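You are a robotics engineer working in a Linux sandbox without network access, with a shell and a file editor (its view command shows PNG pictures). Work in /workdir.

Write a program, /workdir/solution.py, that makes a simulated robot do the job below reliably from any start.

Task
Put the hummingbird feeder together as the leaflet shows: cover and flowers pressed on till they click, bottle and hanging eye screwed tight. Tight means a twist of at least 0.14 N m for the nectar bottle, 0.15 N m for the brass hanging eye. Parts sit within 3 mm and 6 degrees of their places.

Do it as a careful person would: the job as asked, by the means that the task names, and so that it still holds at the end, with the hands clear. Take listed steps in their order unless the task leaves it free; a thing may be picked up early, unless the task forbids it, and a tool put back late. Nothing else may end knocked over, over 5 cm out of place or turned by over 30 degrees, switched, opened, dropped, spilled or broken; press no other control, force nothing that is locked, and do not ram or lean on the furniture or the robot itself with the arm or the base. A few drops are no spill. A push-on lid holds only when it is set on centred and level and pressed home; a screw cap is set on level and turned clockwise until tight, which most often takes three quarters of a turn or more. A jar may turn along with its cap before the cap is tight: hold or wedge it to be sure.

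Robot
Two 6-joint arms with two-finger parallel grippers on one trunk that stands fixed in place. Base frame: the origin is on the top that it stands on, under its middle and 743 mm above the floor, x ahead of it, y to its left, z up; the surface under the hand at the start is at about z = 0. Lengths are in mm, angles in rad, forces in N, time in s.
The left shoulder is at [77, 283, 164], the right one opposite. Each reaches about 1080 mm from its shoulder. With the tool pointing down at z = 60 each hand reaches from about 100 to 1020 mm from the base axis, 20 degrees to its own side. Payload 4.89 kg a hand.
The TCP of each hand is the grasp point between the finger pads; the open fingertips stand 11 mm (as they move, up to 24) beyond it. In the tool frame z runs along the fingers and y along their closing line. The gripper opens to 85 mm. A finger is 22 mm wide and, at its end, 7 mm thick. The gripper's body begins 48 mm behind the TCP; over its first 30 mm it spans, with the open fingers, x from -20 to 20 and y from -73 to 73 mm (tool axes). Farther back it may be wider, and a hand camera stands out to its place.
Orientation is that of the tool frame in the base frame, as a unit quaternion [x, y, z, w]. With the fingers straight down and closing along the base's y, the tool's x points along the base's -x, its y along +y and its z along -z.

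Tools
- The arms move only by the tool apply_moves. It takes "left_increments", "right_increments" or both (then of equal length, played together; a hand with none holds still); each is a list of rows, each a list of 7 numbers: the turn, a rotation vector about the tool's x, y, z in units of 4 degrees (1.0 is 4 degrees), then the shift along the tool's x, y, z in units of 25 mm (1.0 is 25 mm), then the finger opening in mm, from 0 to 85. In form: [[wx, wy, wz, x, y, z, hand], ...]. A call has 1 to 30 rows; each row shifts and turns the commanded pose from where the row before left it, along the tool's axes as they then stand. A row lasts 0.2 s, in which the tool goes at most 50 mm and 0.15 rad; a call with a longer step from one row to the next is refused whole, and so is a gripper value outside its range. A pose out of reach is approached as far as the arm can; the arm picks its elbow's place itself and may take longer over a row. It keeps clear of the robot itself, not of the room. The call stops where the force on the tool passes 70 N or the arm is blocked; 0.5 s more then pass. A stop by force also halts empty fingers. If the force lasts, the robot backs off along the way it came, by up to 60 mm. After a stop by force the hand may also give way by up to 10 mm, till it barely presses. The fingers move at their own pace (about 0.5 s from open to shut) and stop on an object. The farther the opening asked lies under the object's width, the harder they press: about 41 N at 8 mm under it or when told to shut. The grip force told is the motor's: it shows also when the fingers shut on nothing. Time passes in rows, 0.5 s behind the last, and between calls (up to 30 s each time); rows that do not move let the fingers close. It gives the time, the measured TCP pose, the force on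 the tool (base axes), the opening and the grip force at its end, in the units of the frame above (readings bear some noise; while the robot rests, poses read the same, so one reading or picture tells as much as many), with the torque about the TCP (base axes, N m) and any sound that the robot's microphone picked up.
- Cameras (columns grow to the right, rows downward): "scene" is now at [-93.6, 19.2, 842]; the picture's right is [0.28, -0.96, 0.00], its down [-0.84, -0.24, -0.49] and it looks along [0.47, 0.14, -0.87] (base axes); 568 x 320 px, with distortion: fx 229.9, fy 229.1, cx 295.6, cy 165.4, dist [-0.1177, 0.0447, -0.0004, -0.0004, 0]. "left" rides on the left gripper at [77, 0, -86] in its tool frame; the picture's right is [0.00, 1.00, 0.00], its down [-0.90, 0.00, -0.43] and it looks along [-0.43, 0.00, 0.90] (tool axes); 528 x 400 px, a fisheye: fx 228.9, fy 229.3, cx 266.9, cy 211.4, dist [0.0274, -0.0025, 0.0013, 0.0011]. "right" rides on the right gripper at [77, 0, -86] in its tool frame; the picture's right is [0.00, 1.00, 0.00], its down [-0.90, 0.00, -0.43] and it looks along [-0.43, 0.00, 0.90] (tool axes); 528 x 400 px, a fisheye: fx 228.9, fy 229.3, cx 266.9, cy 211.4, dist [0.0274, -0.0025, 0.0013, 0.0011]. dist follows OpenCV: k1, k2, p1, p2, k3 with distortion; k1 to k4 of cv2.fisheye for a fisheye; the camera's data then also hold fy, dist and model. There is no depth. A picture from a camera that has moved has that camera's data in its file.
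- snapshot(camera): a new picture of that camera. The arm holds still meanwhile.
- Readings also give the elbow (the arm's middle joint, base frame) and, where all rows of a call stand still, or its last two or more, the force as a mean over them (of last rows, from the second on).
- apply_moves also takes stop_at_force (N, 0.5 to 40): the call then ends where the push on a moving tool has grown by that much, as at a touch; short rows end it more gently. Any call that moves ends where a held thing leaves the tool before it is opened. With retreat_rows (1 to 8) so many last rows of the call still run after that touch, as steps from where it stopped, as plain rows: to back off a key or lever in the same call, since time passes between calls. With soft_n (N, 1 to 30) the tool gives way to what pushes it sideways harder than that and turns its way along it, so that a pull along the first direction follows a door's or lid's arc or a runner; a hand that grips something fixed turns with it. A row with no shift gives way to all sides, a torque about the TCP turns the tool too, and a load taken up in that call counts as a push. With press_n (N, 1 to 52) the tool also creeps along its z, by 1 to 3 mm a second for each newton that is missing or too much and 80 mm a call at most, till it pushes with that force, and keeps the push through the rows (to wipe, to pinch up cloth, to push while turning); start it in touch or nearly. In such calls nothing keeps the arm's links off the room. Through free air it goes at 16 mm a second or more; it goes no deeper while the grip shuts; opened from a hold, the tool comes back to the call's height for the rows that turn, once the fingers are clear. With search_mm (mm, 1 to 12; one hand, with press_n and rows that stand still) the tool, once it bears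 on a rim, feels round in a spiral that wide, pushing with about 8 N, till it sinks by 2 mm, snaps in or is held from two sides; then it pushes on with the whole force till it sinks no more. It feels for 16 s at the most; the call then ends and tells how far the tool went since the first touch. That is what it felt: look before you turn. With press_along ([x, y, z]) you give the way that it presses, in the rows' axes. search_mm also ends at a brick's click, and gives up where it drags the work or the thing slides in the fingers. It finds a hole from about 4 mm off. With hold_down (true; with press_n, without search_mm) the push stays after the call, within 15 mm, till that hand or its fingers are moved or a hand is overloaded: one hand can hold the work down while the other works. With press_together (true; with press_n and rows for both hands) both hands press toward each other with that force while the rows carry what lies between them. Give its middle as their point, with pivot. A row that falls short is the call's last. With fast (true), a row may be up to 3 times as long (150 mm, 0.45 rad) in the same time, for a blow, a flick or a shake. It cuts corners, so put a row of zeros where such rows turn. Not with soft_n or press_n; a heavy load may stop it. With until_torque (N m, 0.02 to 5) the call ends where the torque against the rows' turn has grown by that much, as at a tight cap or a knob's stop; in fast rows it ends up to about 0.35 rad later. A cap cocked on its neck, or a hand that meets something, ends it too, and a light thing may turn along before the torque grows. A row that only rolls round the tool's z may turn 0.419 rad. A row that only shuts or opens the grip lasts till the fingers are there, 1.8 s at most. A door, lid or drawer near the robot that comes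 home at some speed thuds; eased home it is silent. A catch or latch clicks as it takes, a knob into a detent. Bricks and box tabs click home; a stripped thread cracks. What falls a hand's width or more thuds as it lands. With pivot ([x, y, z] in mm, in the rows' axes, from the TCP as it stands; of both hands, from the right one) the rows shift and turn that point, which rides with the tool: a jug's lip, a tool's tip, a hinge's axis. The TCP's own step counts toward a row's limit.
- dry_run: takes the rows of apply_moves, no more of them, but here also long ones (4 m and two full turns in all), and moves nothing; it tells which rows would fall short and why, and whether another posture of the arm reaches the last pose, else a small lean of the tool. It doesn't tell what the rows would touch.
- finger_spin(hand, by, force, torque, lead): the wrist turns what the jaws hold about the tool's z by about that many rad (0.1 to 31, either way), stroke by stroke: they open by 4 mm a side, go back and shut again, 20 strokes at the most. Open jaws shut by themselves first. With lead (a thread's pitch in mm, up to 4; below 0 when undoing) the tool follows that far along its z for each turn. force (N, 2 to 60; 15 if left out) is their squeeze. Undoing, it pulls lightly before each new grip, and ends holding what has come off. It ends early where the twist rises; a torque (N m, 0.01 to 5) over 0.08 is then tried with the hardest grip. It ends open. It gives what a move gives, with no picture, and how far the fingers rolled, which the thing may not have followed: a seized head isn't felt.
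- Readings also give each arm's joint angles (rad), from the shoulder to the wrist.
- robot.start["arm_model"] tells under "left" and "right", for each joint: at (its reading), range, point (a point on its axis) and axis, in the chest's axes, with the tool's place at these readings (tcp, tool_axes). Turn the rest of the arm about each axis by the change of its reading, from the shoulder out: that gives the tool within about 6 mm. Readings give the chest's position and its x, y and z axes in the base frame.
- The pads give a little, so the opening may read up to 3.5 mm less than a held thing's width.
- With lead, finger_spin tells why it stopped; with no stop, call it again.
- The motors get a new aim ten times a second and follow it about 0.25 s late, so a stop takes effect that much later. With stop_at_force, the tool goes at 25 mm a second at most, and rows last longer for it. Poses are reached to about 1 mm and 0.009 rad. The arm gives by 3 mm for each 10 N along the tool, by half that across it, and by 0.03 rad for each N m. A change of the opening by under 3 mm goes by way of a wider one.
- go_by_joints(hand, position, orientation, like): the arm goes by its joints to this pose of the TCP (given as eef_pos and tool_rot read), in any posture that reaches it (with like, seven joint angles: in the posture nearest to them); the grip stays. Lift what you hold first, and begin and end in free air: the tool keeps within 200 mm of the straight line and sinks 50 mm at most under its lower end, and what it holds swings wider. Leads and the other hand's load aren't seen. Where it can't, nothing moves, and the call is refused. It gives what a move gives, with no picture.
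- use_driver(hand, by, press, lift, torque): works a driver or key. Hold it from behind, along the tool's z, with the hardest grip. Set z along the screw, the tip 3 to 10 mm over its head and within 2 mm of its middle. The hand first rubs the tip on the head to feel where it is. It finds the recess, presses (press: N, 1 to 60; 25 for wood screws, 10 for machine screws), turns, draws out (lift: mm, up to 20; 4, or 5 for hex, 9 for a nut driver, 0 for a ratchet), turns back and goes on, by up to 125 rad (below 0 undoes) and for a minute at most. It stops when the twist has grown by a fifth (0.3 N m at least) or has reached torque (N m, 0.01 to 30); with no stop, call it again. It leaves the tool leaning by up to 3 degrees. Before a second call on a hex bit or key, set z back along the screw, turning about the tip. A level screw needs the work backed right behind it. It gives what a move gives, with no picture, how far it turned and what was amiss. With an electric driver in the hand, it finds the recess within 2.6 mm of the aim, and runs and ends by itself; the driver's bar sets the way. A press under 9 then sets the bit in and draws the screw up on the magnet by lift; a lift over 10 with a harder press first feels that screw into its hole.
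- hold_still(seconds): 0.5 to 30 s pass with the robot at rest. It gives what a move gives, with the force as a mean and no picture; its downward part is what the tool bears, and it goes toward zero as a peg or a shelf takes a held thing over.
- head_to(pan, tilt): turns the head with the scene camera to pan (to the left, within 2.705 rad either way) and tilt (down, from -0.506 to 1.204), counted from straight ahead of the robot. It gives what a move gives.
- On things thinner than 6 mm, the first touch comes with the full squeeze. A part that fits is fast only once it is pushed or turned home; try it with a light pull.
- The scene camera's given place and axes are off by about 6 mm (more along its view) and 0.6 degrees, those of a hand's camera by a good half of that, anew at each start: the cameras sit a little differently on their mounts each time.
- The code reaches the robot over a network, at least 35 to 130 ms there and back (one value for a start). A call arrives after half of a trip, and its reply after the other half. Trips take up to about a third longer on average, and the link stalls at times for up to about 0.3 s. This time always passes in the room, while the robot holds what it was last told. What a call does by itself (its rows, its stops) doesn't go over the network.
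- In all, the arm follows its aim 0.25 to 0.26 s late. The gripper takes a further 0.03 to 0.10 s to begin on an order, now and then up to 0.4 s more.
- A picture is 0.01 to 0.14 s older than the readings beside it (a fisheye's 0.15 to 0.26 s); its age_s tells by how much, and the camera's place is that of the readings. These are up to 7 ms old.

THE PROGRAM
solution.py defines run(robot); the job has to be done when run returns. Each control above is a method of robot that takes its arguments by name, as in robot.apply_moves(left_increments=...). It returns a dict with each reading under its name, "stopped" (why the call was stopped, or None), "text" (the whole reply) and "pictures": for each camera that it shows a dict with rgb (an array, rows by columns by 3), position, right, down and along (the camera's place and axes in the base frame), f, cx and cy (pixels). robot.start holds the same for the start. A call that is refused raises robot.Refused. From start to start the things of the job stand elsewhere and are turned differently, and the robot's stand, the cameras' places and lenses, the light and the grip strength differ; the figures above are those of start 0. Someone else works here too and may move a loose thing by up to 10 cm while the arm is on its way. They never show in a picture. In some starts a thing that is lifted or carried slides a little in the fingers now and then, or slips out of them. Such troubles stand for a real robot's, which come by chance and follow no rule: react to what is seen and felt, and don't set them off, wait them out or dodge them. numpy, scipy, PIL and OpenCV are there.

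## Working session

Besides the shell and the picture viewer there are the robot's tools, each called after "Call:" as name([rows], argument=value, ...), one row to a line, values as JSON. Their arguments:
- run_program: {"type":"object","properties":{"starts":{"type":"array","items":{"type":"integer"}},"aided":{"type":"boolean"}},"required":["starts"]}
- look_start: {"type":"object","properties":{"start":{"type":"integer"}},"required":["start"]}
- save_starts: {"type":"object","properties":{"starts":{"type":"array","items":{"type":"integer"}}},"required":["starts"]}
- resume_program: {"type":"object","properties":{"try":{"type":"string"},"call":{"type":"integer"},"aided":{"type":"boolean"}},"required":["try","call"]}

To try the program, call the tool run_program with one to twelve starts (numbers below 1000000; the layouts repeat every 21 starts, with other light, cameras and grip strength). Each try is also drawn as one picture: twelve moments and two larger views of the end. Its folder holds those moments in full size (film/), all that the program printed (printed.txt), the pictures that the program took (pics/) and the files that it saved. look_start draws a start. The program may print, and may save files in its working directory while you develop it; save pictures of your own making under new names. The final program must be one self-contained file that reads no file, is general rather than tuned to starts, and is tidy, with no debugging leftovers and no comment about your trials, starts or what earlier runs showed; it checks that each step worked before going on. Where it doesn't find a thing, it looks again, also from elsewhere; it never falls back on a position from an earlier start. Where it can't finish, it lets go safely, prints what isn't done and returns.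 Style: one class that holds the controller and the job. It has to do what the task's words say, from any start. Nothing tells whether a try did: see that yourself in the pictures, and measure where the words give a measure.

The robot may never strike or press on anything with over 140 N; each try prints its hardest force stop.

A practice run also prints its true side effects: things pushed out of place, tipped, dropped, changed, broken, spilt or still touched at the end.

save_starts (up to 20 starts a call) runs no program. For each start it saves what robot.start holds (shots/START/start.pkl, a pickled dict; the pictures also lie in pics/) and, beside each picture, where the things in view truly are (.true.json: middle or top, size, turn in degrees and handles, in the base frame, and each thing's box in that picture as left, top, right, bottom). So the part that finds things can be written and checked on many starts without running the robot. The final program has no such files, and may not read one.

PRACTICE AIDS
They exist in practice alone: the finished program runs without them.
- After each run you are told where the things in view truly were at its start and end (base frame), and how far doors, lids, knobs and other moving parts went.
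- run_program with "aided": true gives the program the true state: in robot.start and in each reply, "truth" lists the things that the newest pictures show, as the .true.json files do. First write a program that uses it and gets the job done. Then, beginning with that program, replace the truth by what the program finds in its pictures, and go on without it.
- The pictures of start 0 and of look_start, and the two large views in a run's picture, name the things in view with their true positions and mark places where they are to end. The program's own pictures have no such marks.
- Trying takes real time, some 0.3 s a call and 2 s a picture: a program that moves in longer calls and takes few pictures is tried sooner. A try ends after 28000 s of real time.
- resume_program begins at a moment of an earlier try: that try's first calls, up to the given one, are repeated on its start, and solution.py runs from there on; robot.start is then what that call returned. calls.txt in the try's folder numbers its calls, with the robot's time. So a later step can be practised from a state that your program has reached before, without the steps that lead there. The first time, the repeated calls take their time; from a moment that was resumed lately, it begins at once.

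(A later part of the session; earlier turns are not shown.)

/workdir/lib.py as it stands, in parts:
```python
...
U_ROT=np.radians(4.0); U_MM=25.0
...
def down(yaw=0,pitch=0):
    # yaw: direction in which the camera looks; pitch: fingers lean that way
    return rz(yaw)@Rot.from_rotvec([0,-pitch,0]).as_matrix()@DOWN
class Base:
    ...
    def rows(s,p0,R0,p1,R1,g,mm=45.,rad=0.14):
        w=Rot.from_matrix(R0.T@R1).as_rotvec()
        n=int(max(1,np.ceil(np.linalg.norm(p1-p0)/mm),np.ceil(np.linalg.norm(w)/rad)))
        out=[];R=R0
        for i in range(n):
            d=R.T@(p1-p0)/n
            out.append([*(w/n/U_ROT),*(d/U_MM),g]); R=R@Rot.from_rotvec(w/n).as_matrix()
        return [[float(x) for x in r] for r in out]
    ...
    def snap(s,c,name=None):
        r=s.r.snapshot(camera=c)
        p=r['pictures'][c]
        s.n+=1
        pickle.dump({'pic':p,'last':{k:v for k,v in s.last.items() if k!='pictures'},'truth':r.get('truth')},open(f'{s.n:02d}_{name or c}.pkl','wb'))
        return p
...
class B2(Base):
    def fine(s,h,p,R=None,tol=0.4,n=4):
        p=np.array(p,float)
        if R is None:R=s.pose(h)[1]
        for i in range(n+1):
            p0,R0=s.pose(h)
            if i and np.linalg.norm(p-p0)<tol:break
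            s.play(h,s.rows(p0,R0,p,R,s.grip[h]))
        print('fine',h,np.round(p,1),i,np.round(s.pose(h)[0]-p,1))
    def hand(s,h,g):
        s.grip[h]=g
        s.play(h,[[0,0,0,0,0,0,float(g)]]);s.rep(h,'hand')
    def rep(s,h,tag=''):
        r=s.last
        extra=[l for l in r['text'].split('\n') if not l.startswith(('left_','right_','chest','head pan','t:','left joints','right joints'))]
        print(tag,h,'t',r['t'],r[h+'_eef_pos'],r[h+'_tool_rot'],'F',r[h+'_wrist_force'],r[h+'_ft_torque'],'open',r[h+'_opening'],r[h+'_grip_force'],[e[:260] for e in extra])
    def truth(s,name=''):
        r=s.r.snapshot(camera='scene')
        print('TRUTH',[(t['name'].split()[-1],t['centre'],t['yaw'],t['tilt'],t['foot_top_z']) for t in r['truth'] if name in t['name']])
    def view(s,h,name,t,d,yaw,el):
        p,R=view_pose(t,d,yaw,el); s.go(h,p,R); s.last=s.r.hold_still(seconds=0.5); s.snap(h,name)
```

```bash
cd /workdir && cat runs/015_start0/printed.txt
```

```text
go right [300.  50. 260.] err [-1.5 -1.1 -0.1] [-0.0005 -0.0044  0.0011] F [0.1, 0.5, 0.2] [0.02, 0.02, 0.0] open 85.2 0.1 t 3.6
zero
 x [0.2, 0.2, 0.2, 0.3, 0.2, 0.3, 0.3, 0.2]
 y [-0.2, -0.2, -0.2, -0.2, -0.2, -0.2, -0.2, -0.2]
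 z [0.3, 0.2, 0.2, 0.2, 0.2, 0.2, 0.2, 0.2]
zero5
 x [0.1, 0.0, 0.1, 0.0, 0.1]
 y [0.0, 0.0, 0.0, 0.0, 0.0]
 z [0.0, 0.0, 0.0, 0.0, 0.0]
down2
 x [0.3, 0.1, 0.0, 0.1, 1.1, 1.2, 1.2, 2.1, 1.7, 1.1, 0.2, 1.0, 0.8, 1.0, 1.4]
 y [-0.1, 1.2, 0.4, 0.5, 0.5, 0.6, 0.8, 1.0, 2.3, 1.7, 1.3, 1.7, 1.6, 1.7, 1.0]
 z [-2.7, -4.3, -5.9, -8.0, -10.5, -12.3, -14.0, -15.6, -17.5, -20.4, -22.5, -24.1, -25.9, -27.3, -29.4]
up2
 x [-0.4, -1.2, -0.4, -0.2, -0.2, -0.5, -0.4, -0.4, -0.5, 0.5, -0.5, -0.1, -0.3, 0.1, -0.4]
 y [0.1, 0.0, 0.1, 0.2, 0.3, 0.2, 0.2, 0.1, 0.1, 0.4, 0.0, -0.8, 0.2, -1.1, 0.1]
 z [1.3, 2.8, 4.7, 6.6, 8.8, 10.8, 12.8, 15.7, 17.6, 19.2, 21.0, 22.6, 24.5, 27.0, 29.1]
down2 slow
 x [-0.2, -0.3, 0.1, 0.7, -0.2, -0.2, -0.1, 0.1, -0.5, 0.4]
 y [0.0, 0.0, -0.1, 0.0, -0.2, 0.8, 0.7, -0.1, -0.2, 0.7]
 z [-2.6, -3.6, -6.0, -7.6, -10.0, -11.5, -13.7, -15.6, -18.4, -19.3]
down2 +zeros
 x [0.0, 0.0, -0.4, -0.7, -0.7, -0.7, -0.1, 0.1, -0.2, -1.0]
 y [-0.3, -0.2, -0.5, -0.6, -0.4, -0.5, -0.1, -1.2, -0.2, -0.5]
 z [-2.4, -4.5, -7.1, -8.6, -10.9, -12.9, -15.1, -16.1, -18.0, -20.5]
down2 stop
 x [1.0, 0.0, 0.0, 0.1, 0.3, 0.0, 1.0, 0.5, 0.5, 0.0]
 y [0.3, 0.0, 0.0, 0.2, 0.0, 0.1, 0.3, 0.0, 0.1, 0.2]
 z [-2.3, -4.1, -6.3, -8.3, -10.5, -11.7, -14.4, -16.3, -18.4, -21.1]
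up10
 x [1.0, 0.9, -0.9, 0.4, 1.2, 1.4, 1.2, 1.0]
 y [0.1, -0.2, -0.5, -0.3, -0.3, -0.5, -0.5, -0.4]
 z [9.8, 21.1, 31.0, 40.0, 50.2, 60.4, 70.8, 80.3]
x.3
 x [0.0, 0.3, 0.3, 0.3, 0.5, 0.5, 1.5, 0.7, 0.7, 0.7, 0.8, 1.5]
 y [0.0, 0.0, -1.1, -1.0, -1.7, -1.7, -1.3, -2.6, -2.5, -2.6, -2.7, -3.0]
 z [0.2, 1.3, 1.2, 1.1, 0.6, 0.4, 0.2, 0.5, 0.4, 0.5, 1.4, 0.8]
y.1
 x [0.0, 0.0, -0.6, -0.5, -0.7, -0.6, -0.5, -0.5, -0.4, -0.4, -1.3, -1.3]
 y [0.0, 0.0, 0.0, 0.1, 0.8, 0.7, -0.2, -0.2, -0.2, -0.2, -0.3, -1.1]
 z [0.0, 0.0, -0.2, -0.2, -0.3, -0.2, -0.1, 0.9, 0.9, 1.0, 1.0, 0.2]
roll
 x [0.0, 0.1, -0.1, 0.2, -1.1, -1.2, -1.1, 0.1]
 y [0.6, 0.6, 1.0, 0.9, 0.5, -0.4, 0.0, 0.2]
 z [0.1, 0.1, 0.9, 0.2, -1.2, -0.1, -1.0, 0.0]
```

```bash
cd /workdir
cat >> lib.py <<'E'
class B3(B2):
    def __init__(s,robot):
        super().__init__(robot); s.aim={};s.P={}
        for h in('left','right'): s.reset(h)
    def real(s,h): return Base.pose(s,h)
    def reset(s,h):
        s.aim[h]=s.real(h); s.P[h]=np.diag([.3]*3+[9e-6]*3)
    def pose(s,h): return s.aim[h]
    def play(s,h,rows,**kw):
        for i in range(0,len(rows),30):
            part=rows[i:i+30]
            s.last=s.r.apply_moves(**{h+'_increments':part},**kw)
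            p,R=s.aim[h];p0=p
            for r in part:
                p=p+R@np.array(r[3:6])*25; R=R@Rot.from_rotvec(np.array(r[:3])*U_ROT).as_matrix()
            d=p-p0;F=np.eye(6);F[:3,3:]=-np.cross(np.eye(3),d).T*-1*-1
            F[:3,3:]=np.array([[0,d[2],-d[1]],[-d[2],0,d[0]],[d[1],-d[0],0]])
            P=F@s.P[h]@F.T+np.diag([.002+(.001*np.linalg.norm(d))**2]*3+[1e-7]*3)
            z=R[:,2]
            if s.last['stopped']:
                if np.linalg.norm(d)>0: P[:3,:3]+=np.outer(d,d)*100
                P[3:,3:]+=np.outer(z,z)*100*any(r[2] for r in part)
            if 'press_n' in kw: P[:3,:3]+=np.outer(z,z)*1e4+np.eye(3)*('search_mm' in kw)*100
            q,Q=s.real(h)
            y=np.r_[q-p,Rot.from_matrix(Q@R.T).as_rotvec()]
            K=P@np.linalg.inv(P+np.diag([.3]*3+[6e-6]*3));x=K@y
            s.y=y
            s.aim[h]=(p+x[:3],Rot.from_rotvec(x[3:]).as_matrix()@R);s.P[h]=P-K@P
            if s.last['stopped']: break
        return s.last
    def go(s,h,p,R=None,g=None,mm=45.,rad=0.14,**kw):
        p0,R0=s.pose(h)
        if R is None:R=R0
        if g is not None:s.grip[h]=g
        p=np.array(p,float)
        r=s.play(h,s.rows(p0,R0,p,R,s.grip[h],mm,rad),**kw)
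        p1,R1=s.real(h)
        print('go',h,np.round(p,1),'err',np.round(p1-p,1),np.round(Rot.from_matrix(R1@R.T).as_rotvec(),4))
        return r
    def where(s,name):
        r=s.r.snapshot(camera='scene')
        return [t for t in r['truth'] if name in t['name']][0]
E
cat > e13.py <<'E'
def run(robot):
    b=B3(robot);h='right'
    b.go('left',[380,450,300],down(0))
    B=[524,-2];C=np.array(b.where('cover')['centre'][:2]);print(C)
    b.go(h,[400,-50,300],down(1.5));b.go(h,[*B,280],down(3.1),g=50)
    b.go(h,[*B,215]); b.go(h,[*B,165]);b.go(h,[*B,155]); b.hand(h,0)
    b.go(h,[*B,260]); b.go(h,[*C,260],down(3.7)); b.go(h,[*C,220],down(3.7));b.go(h,[*C,210],down(3.7));b.truth('bottle')
    for off in [(3,0),(2,0),(-3,0),(-2,0),(0,2),(0,-2),(1,0),(0,0)]:
        b.go(h,[*(C+off),208],down(3.7))
        b.play(h,[[0,0,0,0,0,0.2,0]]*5,stop_at_force=4); b.rep(h,'touch');b.truth('bottle');b.truth('cover')
        if off!=(0,0): b.go(h,[*(C+off),210],down(3.7))
    for i in range(10):
        b.play(h,[[0,0,2.0,0,0,0,0]]*4,press_n=12,until_torque=0.2); b.rep(h,'turn');b.truth('bottle');b.truth('dish');b.truth('cover')
        if b.last['stopped']:break
    b.last=robot.hold_still(seconds=1);b.rep(h,'still');print(b.last[h+'_joint angles'])
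E
cat lib.py e13.py > solution.py
cat > pr.sh <<'E'
#!/bin/bash
# compact print of a run
d=$(ls -d /workdir/runs/${1}* | head -1)
sed 's/\] \[[-0-9., ]*\] F/] F/; s/the force on the tool changed by as much as was asked.*//; s/\.0\([],]\)/\1/g' $d/printed.txt | cut -c1-${2:-220}
E
chmod +x pr.sh
```

```text
(no output)
```

Call:
resume_program(try="008_start0", call=31, aided=true)

```text
start 0: the program ran to its end; ended at 94 s after 93 calls; force stops 0; side effects: hb bottle is still touched; picture: runs/016_start0/film.png
truly, at the start (base frame, mm): nectar dish middle [300.0, 100.0, 15.0], turned -178.0 degrees; copper rain roof middle [276.0, 480.0, 18.0], turned -10.0 degrees; ant moat cup middle [151.0, 200.0, 14.0], turned -59.0 degrees; feeder cover middle [296.0, 287.0, 14.0], turned -81.0 degrees; feeding flower middle [166.0, 84.0, 10.0], turned 171.0 degrees; feeding flower middle [379.0, -200.0, 10.0], turned -152.0 degrees; feeding flower middle [211.0, -217.0, 10.0], turned 135.0 degrees; feeding flower middle [172.0, 0.0, 10.0], turned 2.0 degrees; nectar bottle middle [524.0, -2.0, 96.0], turned 149.0 degrees; brass hanging eye middle [452.0, 306.0, 23.0], turned 78.0 degrees; leaflet middle [613.0, 370.0, 133.0], turned -98.0 degrees; drying block middle [305.0, -115.0, 10.0], turned -90.0 degrees
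truly, at the end (base frame, mm): nectar dish middle [300.0, 102.0, 15.0], turned -179.0 degrees; copper rain roof middle [276.0, 480.0, 18.0], turned -10.0 degrees; ant moat cup middle [151.0, 200.0, 14.0], turned -59.0 degrees; feeder cover middle [301.0, 101.0, 37.0], turned -84.0 degrees; feeding flower middle [166.0, 84.0, 10.0], turned 171.0 degrees; feeding flower middle [379.0, -200.0, 10.0], turned -152.0 degrees; feeding flower middle [211.0, -217.0, 10.0], turned 135.0 degrees; feeding flower middle [172.0, 0.0, 10.0], turned 2.0 degrees; nectar bottle middle [301.0, 101.0, 134.0], turned -136.0 degrees; brass hanging eye middle [452.0, 306.0, 23.0], turned 78.0 degrees; drying block middle [305.0, -115.0, 10.0], turned -90.0 degrees; leaflet middle [613.0, 370.0, 133.0], turned -98.0 degrees
78.0, 0, [0.0, 30.0])]
TRUTH [('cover', [299.0, 102.0, 37.0], -81.0, 0, [23.0, 51.0])]
turn right t 81.0 [299.5, 101.1, 196.5] [-0.67, 0.742, -0.003, 0.0] F [-3.7, -3.6, 9.6] [-0.04, 0.01, 0.03] open 24.0 40.7 []
TRUTH [('bottle', [300.0, 103.0, 136.0], 57.0, 0, [40.0, 232.0])]
TRUTH [('dish', [299.0, 101.0, 15.0], -178.0, 0, [0.0, 30.0])]
TRUTH [('cover', [299.0, 102.0, 37.0], -81.0, 0, [23.0, 51.0])]
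turn right t 82.7 [299.9, 101.5, 196.5] [-0.438, 0.899, 0.0, -0.001] F [-4.1, -1.3, 8.9] [-0.19, -0.01, 0.04] open 24.0 41.0 []
TRUTH [('bottle', [301.0, 103.0, 136.0], 24.0, 1, [39.0, 232.0])]
TRUTH [('dish', [299.0, 102.0, 15.0], -178.0, 0, [0.0, 30.0])]
TRUTH [('cover', [300.0, 103.0, 37.0], -82.0, 0, [23.0, 51.0])]
turn right t 84.5 [299.6, 102.5, 196.1] [-0.175, 0.984, -0.002, -0.001] F [-3.6, 0.8, 9.5] [-0.13, 0.06, 0.0] open 24.0 40.2 []
TRUTH [('bottle', [301.0, 103.0, 135.0], -7.0, 0, [39.0, 232.0])]
TRUTH [('dish', [299.0, 102.0, 15.0], -179.0, 0, [0.0, 30.0])]
TRUTH [('cover', [300.0, 103.0, 37.0], -82.0, 0, [23.0, 51.0])]
turn right t 86.3 [299.6, 103.0, 195.6] [0.104, 0.995, -0.003, 0.0] F [-2.7, 2.7, 10.0] [-0.16, 0.05, 0.04] open 24.0 40.9 []
TRUTH [('bottle', [301.0, 103.0, 135.0], -39.0, 0, [39.0, 231.0])]
TRUTH [('dish', [300.0, 102.0, 15.0], -179.0, 0, [0.0, 30.0])]
TRUTH [('cover', [301.0, 103.0, 37.0], -83.0, 0, [23.0, 50.0])]
turn right t 88.0 [300.7, 102.9, 195.6] [0.374, 0.927, -0.001, -0.003] F [-1.5, 4.4, 10.4] [-0.16, 0.09, 0.0] open 24.0 40.5 []
TRUTH [('bottle', [302.0, 102.0, 135.0], -71.0, 0, [39.0, 231.0])]
TRUTH [('dish', [300.0, 102.0, 15.0], -179.0, 0, [0.0, 30.0])]
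TRUTH [('cover', [301.0, 103.0, 37.0], -83.0, 0, [23.0, 51.0])]
turn right t 89.8 [301.2, 102.7, 195.2] [0.615, 0.789, 0.0, -0.003] F [0.9, 2.9, 8.6] [0.02, 0.09, 0.04] open 24.0 40.5 []
TRUTH [('bottle', [301.0, 101.0, 134.0], -103.0, 0, [38.0, 231.0])]
TRUTH [('dish', [300.0, 102.0, 15.0], -179.0, 0, [0.0, 30.0])]
TRUTH [('cover', [302.0, 102.0, 37.0], -83.0, 0, [23.0, 51.0])]
turn right t 91.5 [301.6, 102.7, 194.8] [0.81, 0.587, 0.0, -0.001] F [4.2, 2.0, 10.7] [0.13, 0.17, -0.01] open 24.0 40.9 []
TRUTH [('bottle', [301.0, 101.0, 134.0], -136.0, 0, [38.0, 230.0])]
TRUTH [('dish', [300.0, 102.0, 15.0], -179.0, 0, [0.0, 30.0])]
TRUTH [('cover', [301.0, 101.0, 37.0], -84.0, 0, [23.0, 50.0])]
still right t 93.5 [301.8, 102.7, 194.7] [0.81, 0.586, -0.001, -0.002] F [1.6, 2.3, 8.5] [0.14, 0.2, 0.01] open 24.0 40.6 []
[0.901, 0.223, 0.0, 1.716, 1.939, 1.567, 2.789]
```

```bash
cd /workdir && ./pr.sh 016 | head -64
```

```text
go left [380. 450. 300.] err [ 0.  -1.1 -2.9] [-0.004  0.    -0.004]
[300. 101.]
go right [400. -50. 300.] err [-1.3 -0.6  1.1] [0.0043 0.0013 0.0015]
go right [524.  -2. 280.] err [ 0.  -1.1 -2.1] [-0.008   0.0002  0.0016]
go right [524.  -2. 215.] err [-0.8  1.7 -3.4] [-0.0044 -0.0024 -0.0008]
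go right [524.  -2. 165.] err [ 2.7  0.7 -1.4] [-0.003  -0.0024 -0.0009]
go right [524.  -2. 155.] err [ 0.9  0.1 -0.5] [-0.0024 -0.0012 -0.0005]
hand right t 46.8 [525.3, -1.6, 157.1] F [0.1, -0.5, 4.4] [0.11, -0.01, 0.03] open 24.0 40.6 []
go right [524.  -2. 260.] err [ 1.  -2.4 -0.2] [-0.0028 -0.0001 -0.0003]
go right [300. 101. 260.] err [2.6 1.  2.7] [ 0.0049 -0.0027 -0.0015]
go right [300. 101. 220.] err [1.9 1.7 4.4] [ 0.0069 -0.0022 -0.0035]
go right [300. 101. 210.] err [1.3 1.1 2.6] [ 0.0044 -0.0008 -0.0054]
TRUTH [('bottle', [300, 101, 152], -176, 0, [56, 248])]
go right [303. 101. 208.] err [0.6 0.1 0.4] [-0.0047 -0.0055  0.0048]
touch right t 53.5 [302.7, 100.1, 206.8] F [-0.1, 0.3, 0] [-0.04, 0.01, -0.01] open 24.0 40.7 ["stopped in row 2 (right hand): 
TRUTH [('bottle', [302, 99, 146], -176, 1, [49, 243])]
TRUTH [('cover', [300, 101, 37], -80, 0, [23, 50])]
go right [303. 101. 210.] err [-0.2 -1.  -1.1] [-0.0033 -0.003   0.0048]
go right [302. 101. 208.] err [-0.6  0.  -0.6] [-0.0033 -0.003   0.0048]
touch right t 56.4 [300.9, 100.4, 206.8] F [-0.3, 0, -1.4] [0.02, 0.02, 0] open 24.0 40.7 ["stopped in row 2 (right hand): 
TRUTH [('bottle', [300, 99, 146], -176, 1, [49, 243])]
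TRUTH [('cover', [300, 101, 37], -80, 0, [23, 50])]
go right [302. 101. 210.] err [-0.9 -0.9 -0.4] [ 0.0044 -0.0008 -0.0054]
go right [297. 101. 208.] err [-2.1 -0.2  0.1] [ 0.0025 -0.0014 -0.0035]
touch right t 59.3 [295.3, 100.8, 207.1] F [-0.1, 0.6, -2.3] [-0.01, -0.01, -0.01] open 24.0 41.4 ["stopped in row 2 (right hand): 
TRUTH [('bottle', [294, 100, 146], -176, 0, [50, 243])]
TRUTH [('cover', [300, 101, 37], -80, 0, [23, 50])]
go right [297. 101. 210.] err [-1.6 -0.3  0. ] [ 0.0044 -0.0008 -0.0035]
go right [298. 101. 208.] err [-0.7 -0.3 -0.2] [ 0.0044 -0.0008 -0.0054]
touch right t 62.2 [297.6, 100.8, 207.1] F [0.5, -0.2, -1.7] [0.02, 0.04, 0.03] open 24.0 40.7 ["stopped in row 2 (right hand): 
TRUTH [('bottle', [296, 100, 146], -176, 1, [50, 243])]
TRUTH [('cover', [300, 101, 37], -80, 0, [23, 50])]
go right [298. 101. 210.] err [-0.3  0.  -0.5] [-0.0027 -0.0049  0.0048]
go right [300. 103. 208.] err [-0.9 -0.7 -0.3] [-0.0052 -0.0036  0.0048]
touch right t 65.1 [299.3, 102.4, 207.1] F [0.7, -0.7, -0.1] [-0.07, -0.02, 0.01] open 24.0 41.2 ["stopped in row 2 (right hand): 
TRUTH [('bottle', [298, 101, 146], -175, 1, [50, 243])]
TRUTH [('cover', [300, 101, 37], -80, 0, [23, 50])]
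go right [300. 103. 210.] err [-1.2  0.3 -0.6] [-0.0033 -0.003   0.0048]
go right [300.  99. 208.] err [-1.2  0.3 -0.6] [ 0.0014  0.0025 -0.001 ]
touch right t 68.0 [298.9, 99.3, 207] F [-0.6, 0.7, -2.4] [0.05, 0.04, 0.01] open 24.0 40.7 ["stopped in row 2 (right hand): 
TRUTH [('bottle', [297, 98, 146], -176, 1, [50, 243])]
TRUTH [('cover', [300, 101, 37], -80, 0, [23, 50])]
go right [300.  99. 210.] err [-1.   0.2  0.5] [ 0.0014  0.0025 -0.001 ]
go right [301. 101. 208.] err [-0.9 -0.3 -1.2] [ 0.0014  0.0025 -0.001 ]
touch right t 70.9 [300.1, 100.7, 206.8] F [0.2, 0.9, -1.8] [-0.03, -0.02, -0.03] open 24.0 40.8 ["stopped in row 2 (right hand): 
TRUTH [('bottle', [298, 99, 146], -176, 1, [49, 243])]
TRUTH [('cover', [300, 101, 37], -80, 0, [23, 50])]
go right [301. 101. 210.] err [-1.1  0.1 -0.2] [ 0.0014  0.0025 -0.001 ]
go right [300. 101. 208.] err [0.  0.7 0. ] [ 0.0014  0.0025 -0.001 ]
touch right t 73.8 [299.9, 101.8, 206.8] F [-0.6, 0.4, -1.9] [0.04, -0.01, -0.02] open 24.0 40.4 ["stopped in row 2 (right hand): 
TRUTH [('bottle', [298, 100, 146], -176, 1, [49, 243])]
TRUTH [('cover', [300, 101, 37], -80, 0, [23, 50])]
turn right t 75.5 [301.6, 101.2, 206.6] F [1.4, -1.6, 9.8] [-0.33, -0.11, 0.03] open 24.0 41.0 []
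TRUTH [('bottle', [300, 100, 146], 152, 1, [49, 242])]
TRUTH [('dish', [300, 101, 15], -177, 0, [0, 30])]
TRUTH [('cover', [300, 101, 37], -80, 0, [23, 50])]
turn right t 77.3 [300.6, 101.6, 198.5] F [-0.4, -0.3, -2] [0.03, -0.05, -0.02] open 24.0 40.9 []
TRUTH [('bottle', [299, 102, 138], 121, 1, [41, 234])]
TRUTH [('dish', [299, 101, 15], -177, 0, [0, 30])]
TRUTH [('cover', [300, 101, 37], -80, 0, [23, 50])]
turn right t 79.2 [300.5, 101, 196.9] F [-3.6, -2.5, 10.6] [-0.04, -0.13, -0.01] open 24.0 41.3 ['heard: pop']
TRUTH [('bottle', [300, 102, 136], 89, 0, [40, 232])]
TRUTH [('dish', [299, 101, 15], -178, 0, [0, 30])]
TRUTH [('cover', [299, 102, 37], -81, 0, [23, 51])]
```

```bash
cd /workdir
cat >> lib.py <<'E'
class B4(B2):
    def go(s,h,p,R=None,g=None,mm=45.,rad=0.14,**kw):
        p0,R0=s.pose(h)
        if R is None:R=R0
        if g is not None:s.grip[h]=g
        return s.play(h,s.rows(p0,R0,np.array(p,float),R,s.grip[h],mm,rad),**kw)
    def where(s,name):
        r=s.r.snapshot(camera='scene')
        return [t for t in r['truth'] if name in t['name']][0]
    def tr(s,*names):
        r=s.r.snapshot(camera='scene')
        print('   T',[(t['name'].split()[-1],t['centre'],t['yaw'],t['tilt'],t['foot_top_z']) for n in names for t in r['truth'] if n in t['name']])
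    def rep(s,h,tag=''):
        r=s.last
        extra=[l[:140] for l in r['text'].split('\n') if not l.startswith(('left_','right_','chest','head pan','t:','left joints','right joints'))]
        print(tag,r[h+'_eef_pos'],'j',r[h+'_joint angles'][6],'F',r[h+'_wrist_force'],r[h+'_ft_torque'],'o',r[h+'_opening'],r[h+'_grip_force'],extra)
    def tap(s,h,xy,R,z0,zin,offs,name):
        for off in offs:
            s.fine(h,[*(xy+np.array(off)),z0],R,n=2)
            s.play(h,[[0,0,0,0,0,0.04,s.grip[h]]]*int(z0-zin+4),stop_at_force=2.5); s.rep(h,'touch');s.tr(name)
            if s.pose(h)[0][2]<zin+2:return True
            s.go(h,s.pose(h)[0]+[0,0,3])
E
cat > e14.py <<'E'
OFFS=[(0,0),(1.2,0),(-1.2,0),(0,1.2),(0,-1.2),(1.5,1.5),(-1.5,1.5),(1.5,-1.5),(-1.5,-1.5)]
def run(robot):
    b=B4(robot);h='right'
    b.go('left',[380,450,300],down(0))
    B=[524,-2];C=np.array(b.where('cover')['centre'][:2]);print(C)
    b.go(h,[400,-50,300],down(1.5));b.go(h,[*B,280],down(3.1),g=50)
    b.go(h,[*B,215]); b.fine(h,[*B,160],down(3.1),n=1);b.fine(h,[*B,156],down(3.1),n=3); b.hand(h,0)
    b.go(h,[*B,260]); b.go(h,[*C,260],down(3.7)); b.go(h,[*C,220],down(3.7))
    b.tap(h,C,down(3.7),209,197,OFFS,'bottle')
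    for stroke in range(3):
        for i in range(7):
            b.play(h,[[0,0,2.0,0,0,0,0]]*5,press_n=4,until_torque=0.2,**({'soft_n':1} if stroke==1 else {})); b.rep(h,'turn');b.tr('bottle','cover','dish')
            if b.last['stopped']:break
        if b.last['stopped']:break
        b.hand(h,36);b.rep(h,'open');b.tr('bottle','cover','dish')
        b.play(h,[[0,0,-5,0,0,0,36]]*14);b.hand(h,0);b.rep(h,'shut')
    b.last=robot.hold_still(seconds=1);b.rep(h,'still')
    for f in (4,8,12):
        b.play(h,[[0,0,0,0,0,0,0]]*8,press_n=f)
        for i in range(4):
            b.play(h,[[0,0,.3,0,0,0,0]]*3,press_n=f); b.rep(h,'more %d'%f);b.tr('bottle','cover','dish')
E
cat lib.py e14.py > solution.py
```

```text
(no output)
```

Call:
resume_program(try="008_start0", call=31, aided=true)

```text
start 0: the program ran to its end; ended at 139 s after 102 calls; force stops 0; side effects: hb bottle is still touched; picture: runs/017_start0/film.png
truly, at the start (base frame, mm): nectar dish middle [300.0, 100.0, 15.0], turned -178.0 degrees; copper rain roof middle [276.0, 480.0, 18.0], turned -10.0 degrees; ant moat cup middle [151.0, 200.0, 14.0], turned -59.0 degrees; feeder cover middle [296.0, 287.0, 14.0], turned -81.0 degrees; feeding flower middle [166.0, 84.0, 10.0], turned 171.0 degrees; feeding flower middle [379.0, -200.0, 10.0], turned -152.0 degrees; feeding flower middle [211.0, -217.0, 10.0], turned 135.0 degrees; feeding flower middle [172.0, 0.0, 10.0], turned 2.0 degrees; nectar bottle middle [524.0, -2.0, 96.0], turned 149.0 degrees; brass hanging eye middle [452.0, 306.0, 23.0], turned 78.0 degrees; leaflet middle [613.0, 370.0, 133.0], turned -98.0 degrees; drying block middle [305.0, -115.0, 10.0], turned -90.0 degrees
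truly, at the end (base frame, mm): nectar dish middle [300.0, 102.0, 15.0], turned 39.0 degrees; copper rain roof middle [276.0, 480.0, 18.0], turned -10.0 degrees; ant moat cup middle [151.0, 200.0, 14.0], turned -59.0 degrees; feeder cover middle [300.0, 102.0, 37.0], turned 125.0 degrees; feeding flower middle [166.0, 84.0, 10.0], turned 171.0 degrees; feeding flower middle [379.0, -200.0, 10.0], turned -152.0 degrees; feeding flower middle [211.0, -217.0, 10.0], turned 135.0 degrees; feeding flower middle [172.0, 0.0, 10.0], turned 2.0 degrees; nectar bottle middle [300.0, 102.0, 130.0], turned 38.0 degrees; brass hanging eye middle [452.0, 306.0, 23.0], turned 78.0 degrees; drying block middle [305.0, -115.0, 10.0], turned -90.0 degrees; leaflet middle [613.0, 370.0, 133.0], turned -98.0 degrees
], 157.0, 0, [23.0, 50.0]), ('dish', [300.0, 101.0, 15.0], 62.0, 0, [0.0, 30.0])]
more 4 [299.8, 101.3, 190.4] j -2.55 F [-0.2, -0.3, 3.6] [0.03, -0.03, 0.25] o 23.7 40.1 []
   T [('bottle', [300.0, 101.0, 130.0], 66.0, 0, [34.0, 226.0]), ('cover', [300.0, 101.0, 37.0], 154.0, 0, [23.0, 50.0]), ('dish', [300.0, 102.0, 15.0], 59.0, 0, [0.0, 30.0])]
more 8 [300.0, 101.8, 190.3] j -2.489 F [0.0, -0.1, 7.9] [-0.06, 0.03, 0.31] o 23.7 40.7 []
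   T [('bottle', [300.0, 102.0, 130.0], 63.0, 0, [34.0, 226.0]), ('cover', [300.0, 102.0, 37.0], 150.0, 0, [23.0, 50.0]), ('dish', [300.0, 102.0, 15.0], 56.0, 0, [0.0, 30.0])]
more 8 [300.1, 101.8, 190.3] j -2.421 F [0.2, -0.6, 8.4] [-0.09, 0.01, 0.32] o 23.7 41.1 []
   T [('bottle', [300.0, 102.0, 130.0], 59.0, 0, [34.0, 226.0]), ('cover', [300.0, 102.0, 37.0], 146.0, 0, [23.0, 50.0]), ('dish', [301.0, 102.0, 15.0], 53.0, 0, [0.0, 30.0])]
more 8 [299.9, 101.9, 190.3] j -2.358 F [-1.1, -0.3, 6.7] [-0.04, 0.03, 0.29] o 23.7 40.9 []
   T [('bottle', [300.0, 102.0, 130.0], 55.0, 0, [34.0, 226.0]), ('cover', [300.0, 102.0, 37.0], 143.0, 0, [23.0, 50.0]), ('dish', [300.0, 102.0, 15.0], 50.0, 0, [0.0, 30.0])]
more 8 [299.7, 101.4, 190.3] j -2.3 F [1.0, -0.7, 7.8] [-0.02, 0.08, 0.3] o 23.7 41.2 []
   T [('bottle', [300.0, 101.0, 130.0], 52.0, 0, [34.0, 226.0]), ('cover', [300.0, 101.0, 37.0], 140.0, 0, [23.0, 50.0]), ('dish', [300.0, 102.0, 15.0], 48.0, 0, [0.0, 30.0])]
more 12 [299.7, 101.8, 190.3] j -2.239 F [1.5, -0.5, 12.5] [-0.11, 0.06, 0.37] o 23.7 40.3 []
   T [('bottle', [300.0, 102.0, 130.0], 48.0, 0, [34.0, 226.0]), ('cover', [300.0, 102.0, 37.0], 136.0, 0, [23.0, 50.0]), ('dish', [300.0, 102.0, 15.0], 46.0, 0, [0.0, 30.0])]
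more 12 [299.9, 101.7, 190.3] j -2.175 F [0.9, -0.7, 10.0] [-0.11, 0.0, 0.32] o 23.7 40.9 []
   T [('bottle', [300.0, 102.0, 130.0], 45.0, 0, [34.0, 226.0]), ('cover', [300.0, 102.0, 37.0], 133.0, 0, [23.0, 50.0]), ('dish', [301.0, 102.0, 15.0], 43.0, 0, [0.0, 30.0])]
more 12 [299.6, 102.0, 190.2] j -2.112 F [-0.6, -0.5, 12.8] [-0.07, 0.05, 0.35] o 23.7 40.8 []
   T [('bottle', [300.0, 102.0, 130.0], 41.0, 0, [34.0, 226.0]), ('cover', [300.0, 102.0, 37.0], 129.0, 0, [23.0, 50.0]), ('dish', [300.0, 102.0, 15.0], 42.0, 0, [0.0, 30.0])]
more 12 [299.6, 101.8, 190.2] j -2.049 F [0.5, -1.0, 12.9] [-0.07, 0.11, 0.33] o 23.7 40.4 []
   T [('bottle', [300.0, 102.0, 130.0], 38.0, 0, [34.0, 226.0]), ('cover', [300.0, 102.0, 37.0], 125.0, 0, [23.0, 50.0]), ('dish', [300.0, 102.0, 15.0], 39.0, 0, [0.0, 30.0])]
```

```bash
cd /workdir && ./pr.sh 017 200 | head -64
```

```text
[300. 101.]
fine right [524.  -2. 160.] 1 [-0.6 -0.5  0.8]
fine right [524.  -2. 156.] 3 [0.4 1.1 1.1]
hand [524.4, -1, 157.3] j -2.578 F [0.2, -0.2, 1.3] [-0.03, 0.01, 0] o 23.9 40.6 []
fine right [300. 101. 209.] 2 [0.  0.5 0.2]
touch [300, 101.9, 198] j -2.789 F [0.9, -0.6, -2.9] [0.08, 0.02, -0.01] o 23.8 41.0 ["stopped in row 14 (right hand): 
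   T [('bottle', [300, 101, 136], -168, 0, [40, 232])]
turn [300, 101.9, 197.7] j -2.089 F [0.9, -2.4, 2.1] [-0.1, 0, 0.02] o 23.8 40.9 []
   T [('bottle', [300, 102, 136], 152, 0, [40, 232]), ('cover', [300, 101, 37], -81, 0, [23, 51]), ('dish', [299, 101, 15], -178, 0, [0, 30])]
turn [299.1, 101.5, 197.2] j -1.395 F [-1.4, -0.4, 0.9] [0.04, 0.08, 0.01] o 23.8 40.8 []
   T [('bottle', [299, 102, 136], 112, 0, [40, 232]), ('cover', [299, 102, 37], -82, 0, [23, 50]), ('dish', [298, 102, 15], -179, 0, [0, 30])]
turn [299.2, 102, 197] j -0.696 F [-2.5, 1.5, -0.6] [0.07, 0.11, 0.01] o 23.8 41.0 []
   T [('bottle', [300, 102, 135], 72, 0, [39, 232]), ('cover', [299, 103, 37], -83, 0, [23, 51]), ('dish', [299, 103, 15], -180, 0, [0, 31])]
turn [299.7, 102, 196.5] j 0.009 F [-0.6, 0.4, 3] [-0.01, 0.05, 0.03] o 23.8 40.8 []
   T [('bottle', [300, 103, 135], 32, 0, [39, 231]), ('cover', [300, 103, 37], -84, 0, [23, 50]), ('dish', [300, 103, 15], 179, 0, [0, 30])]
turn [299.8, 102.2, 196.2] j 0.702 F [1, 1.6, 3] [0.17, 0.07, 0.01] o 23.8 40.7 []
   T [('bottle', [300, 102, 135], -8, 0, [39, 231]), ('cover', [300, 103, 37], -84, 0, [23, 50]), ('dish', [300, 103, 15], 179, 0, [0, 30])]
turn [300, 102, 195.9] j 1.395 F [2.9, 1.4, 0.1] [0.04, -0.08, 0.03] o 23.8 40.5 []
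   T [('bottle', [300, 102, 134], -48, 0, [38, 231]), ('cover', [301, 102, 37], -85, 0, [23, 50]), ('dish', [300, 102, 15], 178, 0, [0, 30])]
turn [299.7, 102, 195.5] j 2.098 F [1.2, -0.3, 3.7] [0.01, 0.02, 0.02] o 23.8 40.5 []
   T [('bottle', [300, 102, 134], -88, 0, [38, 230]), ('cover', [300, 101, 37], -86, 0, [23, 50]), ('dish', [300, 102, 15], 177, 0, [0, 30])]
hand [299.6, 101.9, 195.6] j 2.096 F [0.7, 0.8, 0.3] [0.01, 0.02, 0.03] o 36.5 0.1 []
open [299.6, 101.9, 195.6] j 2.096 F [0.7, 0.8, 0.3] [0.01, 0.02, 0.03] o 36.5 0.1 []
   T [('bottle', [300, 101, 134], -87, 0, [38, 230]), ('cover', [300, 101, 37], -86, 0, [23, 50]), ('dish', [300, 102, 15], 177, 0, [0, 30])]
hand [300, 101.4, 194.7] j -2.796 F [-1.3, 0.7, 0.5] [0.01, -0.04, 0.01] o 23.7 40.8 []
shut [300, 101.4, 194.7] j -2.796 F [-1.3, 0.7, 0.5] [0.01, -0.04, 0.01] o 23.7 40.8 []
turn [300, 101.5, 194.4] j -2.096 F [-0.6, -0.7, 4.9] [-0.04, -0.03, -0.01] o 23.7 40.3 []
   T [('bottle', [300, 101, 134], -128, 0, [38, 230]), ('cover', [300, 101, 37], -85, 0, [23, 50]), ('dish', [299, 101, 15], 177, 0, [0, 30])]
turn [300.2, 101.3, 193.8] j -1.398 F [-0.2, -0.3, 3.2] [-0.01, 0.04, 0.05] o 23.7 40.9 []
   T [('bottle', [300, 101, 133], -168, 0, [37, 229]), ('cover', [300, 101, 37], -85, 0, [23, 50]), ('dish', [299, 101, 15], 177, 0, [0, 30])]
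turn [300.1, 101.3, 193.5] j -0.696 F [-0.4, -0.4, 4.2] [-0.04, 0.03, 0.04] o 23.7 40.4 []
   T [('bottle', [300, 101, 133], 152, 0, [37, 229]), ('cover', [300, 101, 37], -85, 0, [23, 50]), ('dish', [299, 101, 15], 177, 0, [0, 30])]
turn [299.8, 101.4, 193.2] j 0.002 F [-0.8, -0.9, 4.9] [0.18, 0.14, 0.04] o 23.7 40.0 []
   T [('bottle', [300, 101, 133], 112, 0, [37, 229]), ('cover', [300, 101, 37], -85, 0, [23, 50]), ('dish', [299, 101, 15], 177, 0, [0, 30])]
turn [299.8, 101.3, 192.8] j 0.696 F [0.5, -0.1, 3.6] [-0.01, 0, 0.01] o 23.7 41.1 []
   T [('bottle', [300, 101, 132], 72, 0, [36, 228]), ('cover', [300, 101, 37], -85, 0, [23, 50]), ('dish', [299, 101, 15], 177, 0, [0, 30])]
turn [299.9, 101.4, 192.6] j 1.395 F [0.6, -0.9, 2.4] [0.01, 0.04, 0.04] o 23.7 40.4 []
   T [('bottle', [300, 101, 132], 32, 0, [36, 228]), ('cover', [300, 101, 37], -85, 0, [23, 50]), ('dish', [300, 101, 15], 177, 0, [0, 30])]
turn [300.1, 101.4, 192.3] j 2.1 F [-1.2, 0.2, 2.4] [0.06, -0.25, 0.01] o 23.7 40.6 []
   T [('bottle', [300, 101, 132], -8, 0, [36, 228]), ('cover', [300, 101, 37], -85, 0, [23, 50]), ('dish', [300, 101, 15], 177, 0, [0, 30])]
hand [300.1, 101.5, 191.1] j 2.091 F [-0.8, -0.1, 0.8] [0.02, 0, -0.01] o 35.9 0.1 []
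open [300.1, 101.5, 191.1] j 2.091 F [-0.8, -0.1, 0.8] [0.02, 0, -0.01] o 35.9 0.1 []
   T [('bottle', [300, 101, 132], -8, 0, [36, 228]), ('cover', [300, 101, 37], -85, 0, [23, 50]), ('dish', [300, 101, 15], 177, 0, [0, 30])]
hand [300.2, 101.3, 191.9] j -2.794 F [-0.4, -1, 2.9] [-0.03, 0.02, 0.03] o 24.2 40.8 []
shut [300.2, 101.3, 191.9] j -2.794 F [-0.4, -1, 2.9] [-0.03, 0.02, 0.03] o 24.2 40.8 []
turn [300.3, 101.1, 191.5] j -2.098 F [-0.6, -1.1, 3.3] [-0.02, 0.02, -0.02] o 24.2 40.5 []
   T [('bottle', [300, 101, 131], -43, 0, [35, 227]), ('cover', [300, 101, 37], -85, 0, [23, 50]), ('dish', [299, 101, 15], 177, 0, [0, 30])]
turn [300.2, 100.8, 191] j -1.395 F [-1, -1, 5] [-0.03, 0.05, 0.03] o 24.2 41.2 []
   T [('bottle', [300, 101, 131], -83, 0, [35, 227]), ('cover', [300, 101, 37], -85, 0, [23, 50]), ('dish', [299, 101, 15], 177, 0, [0, 30])]
turn [300.2, 100.8, 190.7] j -0.698 F [-3.1, -1.4, 4.3] [-0.04, 0.03, 0.06] o 24.2 40.9 []
   T [('bottle', [300, 101, 131], -123, 0, [35, 227]), ('cover', [300, 101, 37], -86, 0, [23, 50]), ('dish', [299, 101, 15], 177, 0, [0, 30])]
turn [300.2, 101.5, 190.5] j -0.002 F [0.5, 0.5, 3.5] [-0.03, 0.01, 0.21] o 24.2 40.6 []
   T [('bottle', [300, 102, 130], -163, 0, [34, 226]), ('cover', [300, 102, 37], -87, 0, [23, 50]), ('dish', [300, 102, 15], 176, 0, [0, 30])]
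turn [300.5, 101.4, 190.3] j 0.696 F [0.7, -0.3, 3.5] [0.01, 0.03, 0.29] o 24.2 40.9 []
   T [('bottle', [301, 101, 130], 158, 0, [34, 226]), ('cover', [301, 101, 37], -114, 0, [23, 50]), ('dish', [301, 102, 15], 149, 0, [0, 30])]
turn [300.1, 101.6, 190.3] j 1.396 F [-1.2, -0.1, 4.8] [0.01, 0.01, 0.24] o 24.2 40.2 []
   T [('bottle', [300, 101, 130], 119, 0, [34, 226]), ('cover', [300, 101, 37], -154, 0, [23, 50]), ('dish', [300, 102, 15], 110, 0, [0, 30])]
turn [300.2, 101.6, 190.3] j 2.089 F [-1.4, -1.2, 4.3] [-0.02, 0.03, 0.23] o 24.2 40.5 []
   T [('bottle', [300, 101, 130], 80, 0, [34, 226]), ('cover', [300, 101, 37], 168, 0, [23, 50]), ('dish', [300, 102, 15], 72, 0, [0, 30])]
hand [300.1, 101.5, 190.2] j 2.089 F [0.6, 0.4, 0] [0, 0.01, 0.01] o 36.1 0.1 []
open [300.1, 101.5, 190.2] j 2.089 F [0.6, 0.4, 0] [0, 0.01, 0.01] o 36.1 0.1 []
   T [('bottle', [300, 101, 130], 80, 0, [34, 226]), ('cover', [300, 101, 37], 168, 0, [23, 50]), ('dish', [300, 102, 15], 72, 0, [0, 30])]
hand [299.9, 101.4, 190.4] j -2.791 F [1, 0.9, 2.7] [-0.03, -0.01, -0.01] o 23.6 40.7 []
shut [299.9, 101.4, 190.4] j -2.791 F [1, 0.9, 2.7] [-0.03, -0.01, -0.01] o 23.6 40.7 []
```

```bash
cd /workdir
cat > e15.py <<'E'
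OFFS=[(0,0),(1.2,0),(-1.2,0),(0,1.2),(0,-1.2),(1.5,1.5),(-1.5,1.5),(1.5,-1.5),(-1.5,-1.5)]
def screw(b,h,name,wide,want):
    for stroke in range(5):
        while b.last[h+'_joint angles'][6]<2.1:
            b.play(h,[[0,0,2.0,0,0,0,0]]*5,press_n=4,until_torque=0.08)
            if name!='bottle':b.rep(h,'turn');b.tr(name,'dish')
            if b.last['stopped']:break
        if b.last['stopped']:
            for i in range(12):
                b.play(h,[[0,0,.5,0,0,0,0]]*2+[[0,0,0,0,0,0,0]]*4,press_n=5);b.rep(h,'tight');b.tr(name,'cover','dish')
                if b.last[h+'_ft_torque'][2]>want:break
            b.hand(h,wide);b.tr(name,'cover','dish');return
        b.hand(h,wide);n=int((b.last[h+'_joint angles'][6]+2.8)/np.radians(20))
        if name=='eye':n=9
        b.play(h,[[0,0,-5,0,0,0,wide]]*n);b.hand(h,0)
def run(robot):
    b=B4(robot);h='right'
    b.go('left',[380,450,300],down(0))
    B=[524,-2];C=np.array(b.where('cover')['centre'][:2]);print(C)
    b.go(h,[400,-50,300],down(1.5));b.go(h,[*B,280],down(3.1),g=50)
    b.go(h,[*B,215]); b.fine(h,[*B,160],down(3.1),n=1);b.fine(h,[*B,156],down(3.1),n=3); b.hand(h,0)
    b.go(h,[*B,260]); b.go(h,[*C,260],down(3.7)); b.go(h,[*C,220],down(3.7))
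    b.tap(h,C,down(3.7),209,197,OFFS,'bottle')
    screw(b,h,'bottle',36,0.2)
    b.go(h,b.pose(h)[0]+[0,0,90]);b.go(h,[400,-150,320])
    b.go(h,[400,-150,320],down(0.5));b.view(h,'bottle',[*C,170],200,1.2,1.2)
    h='left'
    for name,p,z,g,z0,zin in [('roof',[276,480],50,50,260,225),('cup',[151,200],34,70,264,245)]:
        C=np.array(b.where('bottle')['centre'][:2])
        b.go(h,[*p,300],down(0),g=g);b.go(h,[*p,100]);b.fine(h,[*p,z+8],down(0),n=1);b.fine(h,[*p,z],down(0));b.hand(h,0);b.rep(h,'got')
        b.go(h,[*p,300]);b.go(h,[*C,300],down(0));b.fine(h,[*C,285],down(0));b.snap(h,name+'_held');b.snap('right',name+'_side');b.tr(name,'bottle')
        b.tap(h,C,down(0),z0,zin,OFFS,name);b.snap('right',name+'_in')
        b.play(h,[[0,0,0,0,0,0.08,0]]*25,stop_at_force=3);b.rep(h,'down');b.tr(name,'bottle')
        b.hand(h,g);b.go(h,[*C,300]);b.tr(name,'bottle','cover','dish');b.snap('right',name+'_on');b.snap(h,name+'_on')
    p=[452,306];name='eye';C=np.array(b.where('bottle')['centre'][:2]);R=down(np.radians(78))
    b.go(h,[*p,300],R,g=40);b.go(h,[*p,100]);b.fine(h,[*p,50],R,n=1);b.fine(h,[*p,42],R);b.hand(h,0);b.rep(h,'got')
    b.go(h,[*p,300]);R=down(2.0);b.go(h,[*C,300],R);b.fine(h,[*C,280],R);b.snap(h,name+'_held');b.snap('right',name+'_side');b.tr(name,'bottle')
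    b.tap(h,C,R,272,264,OFFS[:1],name);b.snap('right',name+'_in')
    screw(b,h,'eye',40,0.2)
    b.go(h,[*C,330]);b.snap('right',name+'_on');b.snap(h,name+'_on')
E
cat lib.py e15.py > solution.py
```

```text
(no output)
```

Call:
resume_program(try="008_start0", call=31, aided=true)

```text
start 0: the program ran to its end; ended at 244 s after 185 calls; force stops 0; side effects: none; picture: runs/018_start0/film.png
truly, at the start (base frame, mm): nectar dish middle [300.0, 100.0, 15.0], turned -178.0 degrees; copper rain roof middle [276.0, 480.0, 18.0], turned -10.0 degrees; ant moat cup middle [151.0, 200.0, 14.0], turned -59.0 degrees; feeder cover middle [296.0, 287.0, 14.0], turned -81.0 degrees; feeding flower middle [166.0, 84.0, 10.0], turned 171.0 degrees; feeding flower middle [379.0, -200.0, 10.0], turned -152.0 degrees; feeding flower middle [211.0, -217.0, 10.0], turned 135.0 degrees; feeding flower middle [172.0, 0.0, 10.0], turned 2.0 degrees; nectar bottle middle [524.0, -2.0, 96.0], turned 149.0 degrees; brass hanging eye middle [452.0, 306.0, 23.0], turned 78.0 degrees; leaflet middle [613.0, 370.0, 133.0], turned -98.0 degrees; drying block middle [305.0, -115.0, 10.0], turned -90.0 degrees
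truly, at the end (base frame, mm): nectar dish middle [288.0, 110.0, 15.0], turned -163.0 degrees; copper rain roof middle [523.0, -6.0, 140.0], turned -11.0 degrees; ant moat cup middle [399.0, -213.0, 14.0], turned 11.0 degrees; feeder cover middle [288.0, 110.0, 37.0], turned -66.0 degrees; feeding flower middle [166.0, 84.0, 10.0], turned 171.0 degrees; feeding flower middle [367.0, -264.0, 9.0], turned 90.0 degrees; feeding flower middle [211.0, -217.0, 10.0], turned 135.0 degrees; feeding flower middle [172.0, 0.0, 10.0], turned 2.0 degrees; nectar bottle middle [523.0, -6.0, 96.0], turned 154.0 degrees; brass hanging eye middle [523.0, -6.0, 211.0], turned 115.0 degrees; drying block middle [305.0, -115.0, 10.0], turned -90.0 degrees
0.3 -0.3 -0.8]
   T [('cup', [522.0, -6.0, 258.0], -59.0, 1, [244.0, 272.0]), ('bottle', [523.0, -6.0, 96.0], 154.0, 0, [0.0, 192.0])]
fine left [523.  -6. 264.] 2 [-0.2 -0.4  0.1]
touch [522.5, -6.3, 240.5] j 0.529 F [0.5, 1.4, -0.2] [0.01, 0.02, -0.02] o 48.1 40.2 []
   T [('cup', [522.0, -6.0, 214.0], -59.0, 1, [200.0, 229.0])]
down [523.2, -7.4, 232.2] j 0.531 F [0.2, 0.1, 0.1] [0.0, 0.0, 0.01] o 48.1 40.7 ["stopped in row 6 (left hand): the force on the tool changed by as much as was asked; the commanded pose now lies on the row's line, as far a"]
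   T [('cup', [522.0, -7.0, 206.0], -59.0, 1, [192.0, 220.0]), ('bottle', [523.0, -6.0, 96.0], 154.0, 0, [0.0, 192.0])]
hand [523.2, -7.4, 232.1] j 0.531 F [0.5, 0.3, 0.5] [0.0, -0.03, 0.0] o 70.9 0.0 ['heard: thud']
   T [('cup', [399.0, -213.0, 14.0], 11.0, 0, [0.0, 28.0]), ('bottle', [523.0, -6.0, 96.0], 154.0, 0, [0.0, 192.0]), ('cover', [288.0, 110.0, 37.0], -66.0, 0, [23.0, 50.0]), ('dish', [288.0, 110.0, 15.0], -163.0, 0, [0.0, 30.0])]
fine left [452. 306.  50.] 1 [-0.1 -0.9 -0.1]
fine left [452. 306.  42.] 4 [-0.7  0.   0.6]
hand [451.4, 306.1, 42.5] j 1.311 F [-1.0, -0.1, -0.2] [0.0, -0.03, 0.02] o 5.9 39.7 []
got [451.4, 306.1, 42.5] j 1.311 F [-1.0, -0.1, -0.2] [0.0, -0.03, 0.02] o 5.9 39.7 []
fine left [523.  -6. 280.] 4 [ 0.2  0.3 -0.9]
   T [('eye', [524.0, -7.0, 259.0], 114.0, 3, [236.0, 283.0]), ('bottle', [523.0, -6.0, 96.0], 154.0, 0, [0.0, 192.0])]
fine left [523.  -6. 272.] 2 [-0.1  0.4 -0.3]
touch [523.0, -5.0, 259.7] j 2.536 F [0.8, -0.3, -0.9] [0.01, 0.0, 0.02] o 5.9 39.8 []
   T [('eye', [524.0, -6.0, 240.0], 115.0, 4, [216.0, 263.0])]
hand [523.0, -5.0, 259.7] j 2.536 F [0.5, 0.6, -1.0] [-0.02, 0.01, 0.01] o 39.9 0.0 []
hand [522.9, -4.8, 259.0] j 3.06 F [0.2, 0.3, 0.1] [-0.02, -0.01, 0.02] o 0.3 32.6 []
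hand [522.9, -4.8, 258.9] j 3.06 F [0.2, -0.3, 0.2] [-0.03, -0.01, 0.05] o 40.0 0.0 []
hand [523.6, -3.5, 259.1] j 3.056 F [0.6, 0.4, 0.2] [-0.03, 0.04, 0.01] o 0.0 32.7 []
hand [523.6, -3.5, 259.1] j 3.056 F [-0.1, -0.5, 0.3] [-0.02, 0.02, 0.01] o 40.0 0.1 []
hand [524.8, -3.4, 258.9] j 3.063 F [0.3, 0.2, -1.1] [-0.01, -0.02, 0.0] o 0.0 32.7 []
hand [524.8, -3.4, 258.9] j 3.063 F [-0.1, 0.4, 0.9] [-0.02, 0.01, 0.02] o 40.0 0.1 []
hand [524.3, -2.4, 259.0] j 3.061 F [0.4, -0.1, -0.7] [0.0, -0.01, -0.01] o 0.1 32.6 []
hand [524.3, -2.4, 259.0] j 3.061 F [-0.3, 1.0, 0.1] [-0.01, 0.0, 0.02] o 40.0 0.1 []
hand [525.0, -1.1, 258.9] j 3.06 F [0.0, 0.1, 0.1] [0.0, -0.01, 0.0] o 0.1 32.5 []
```

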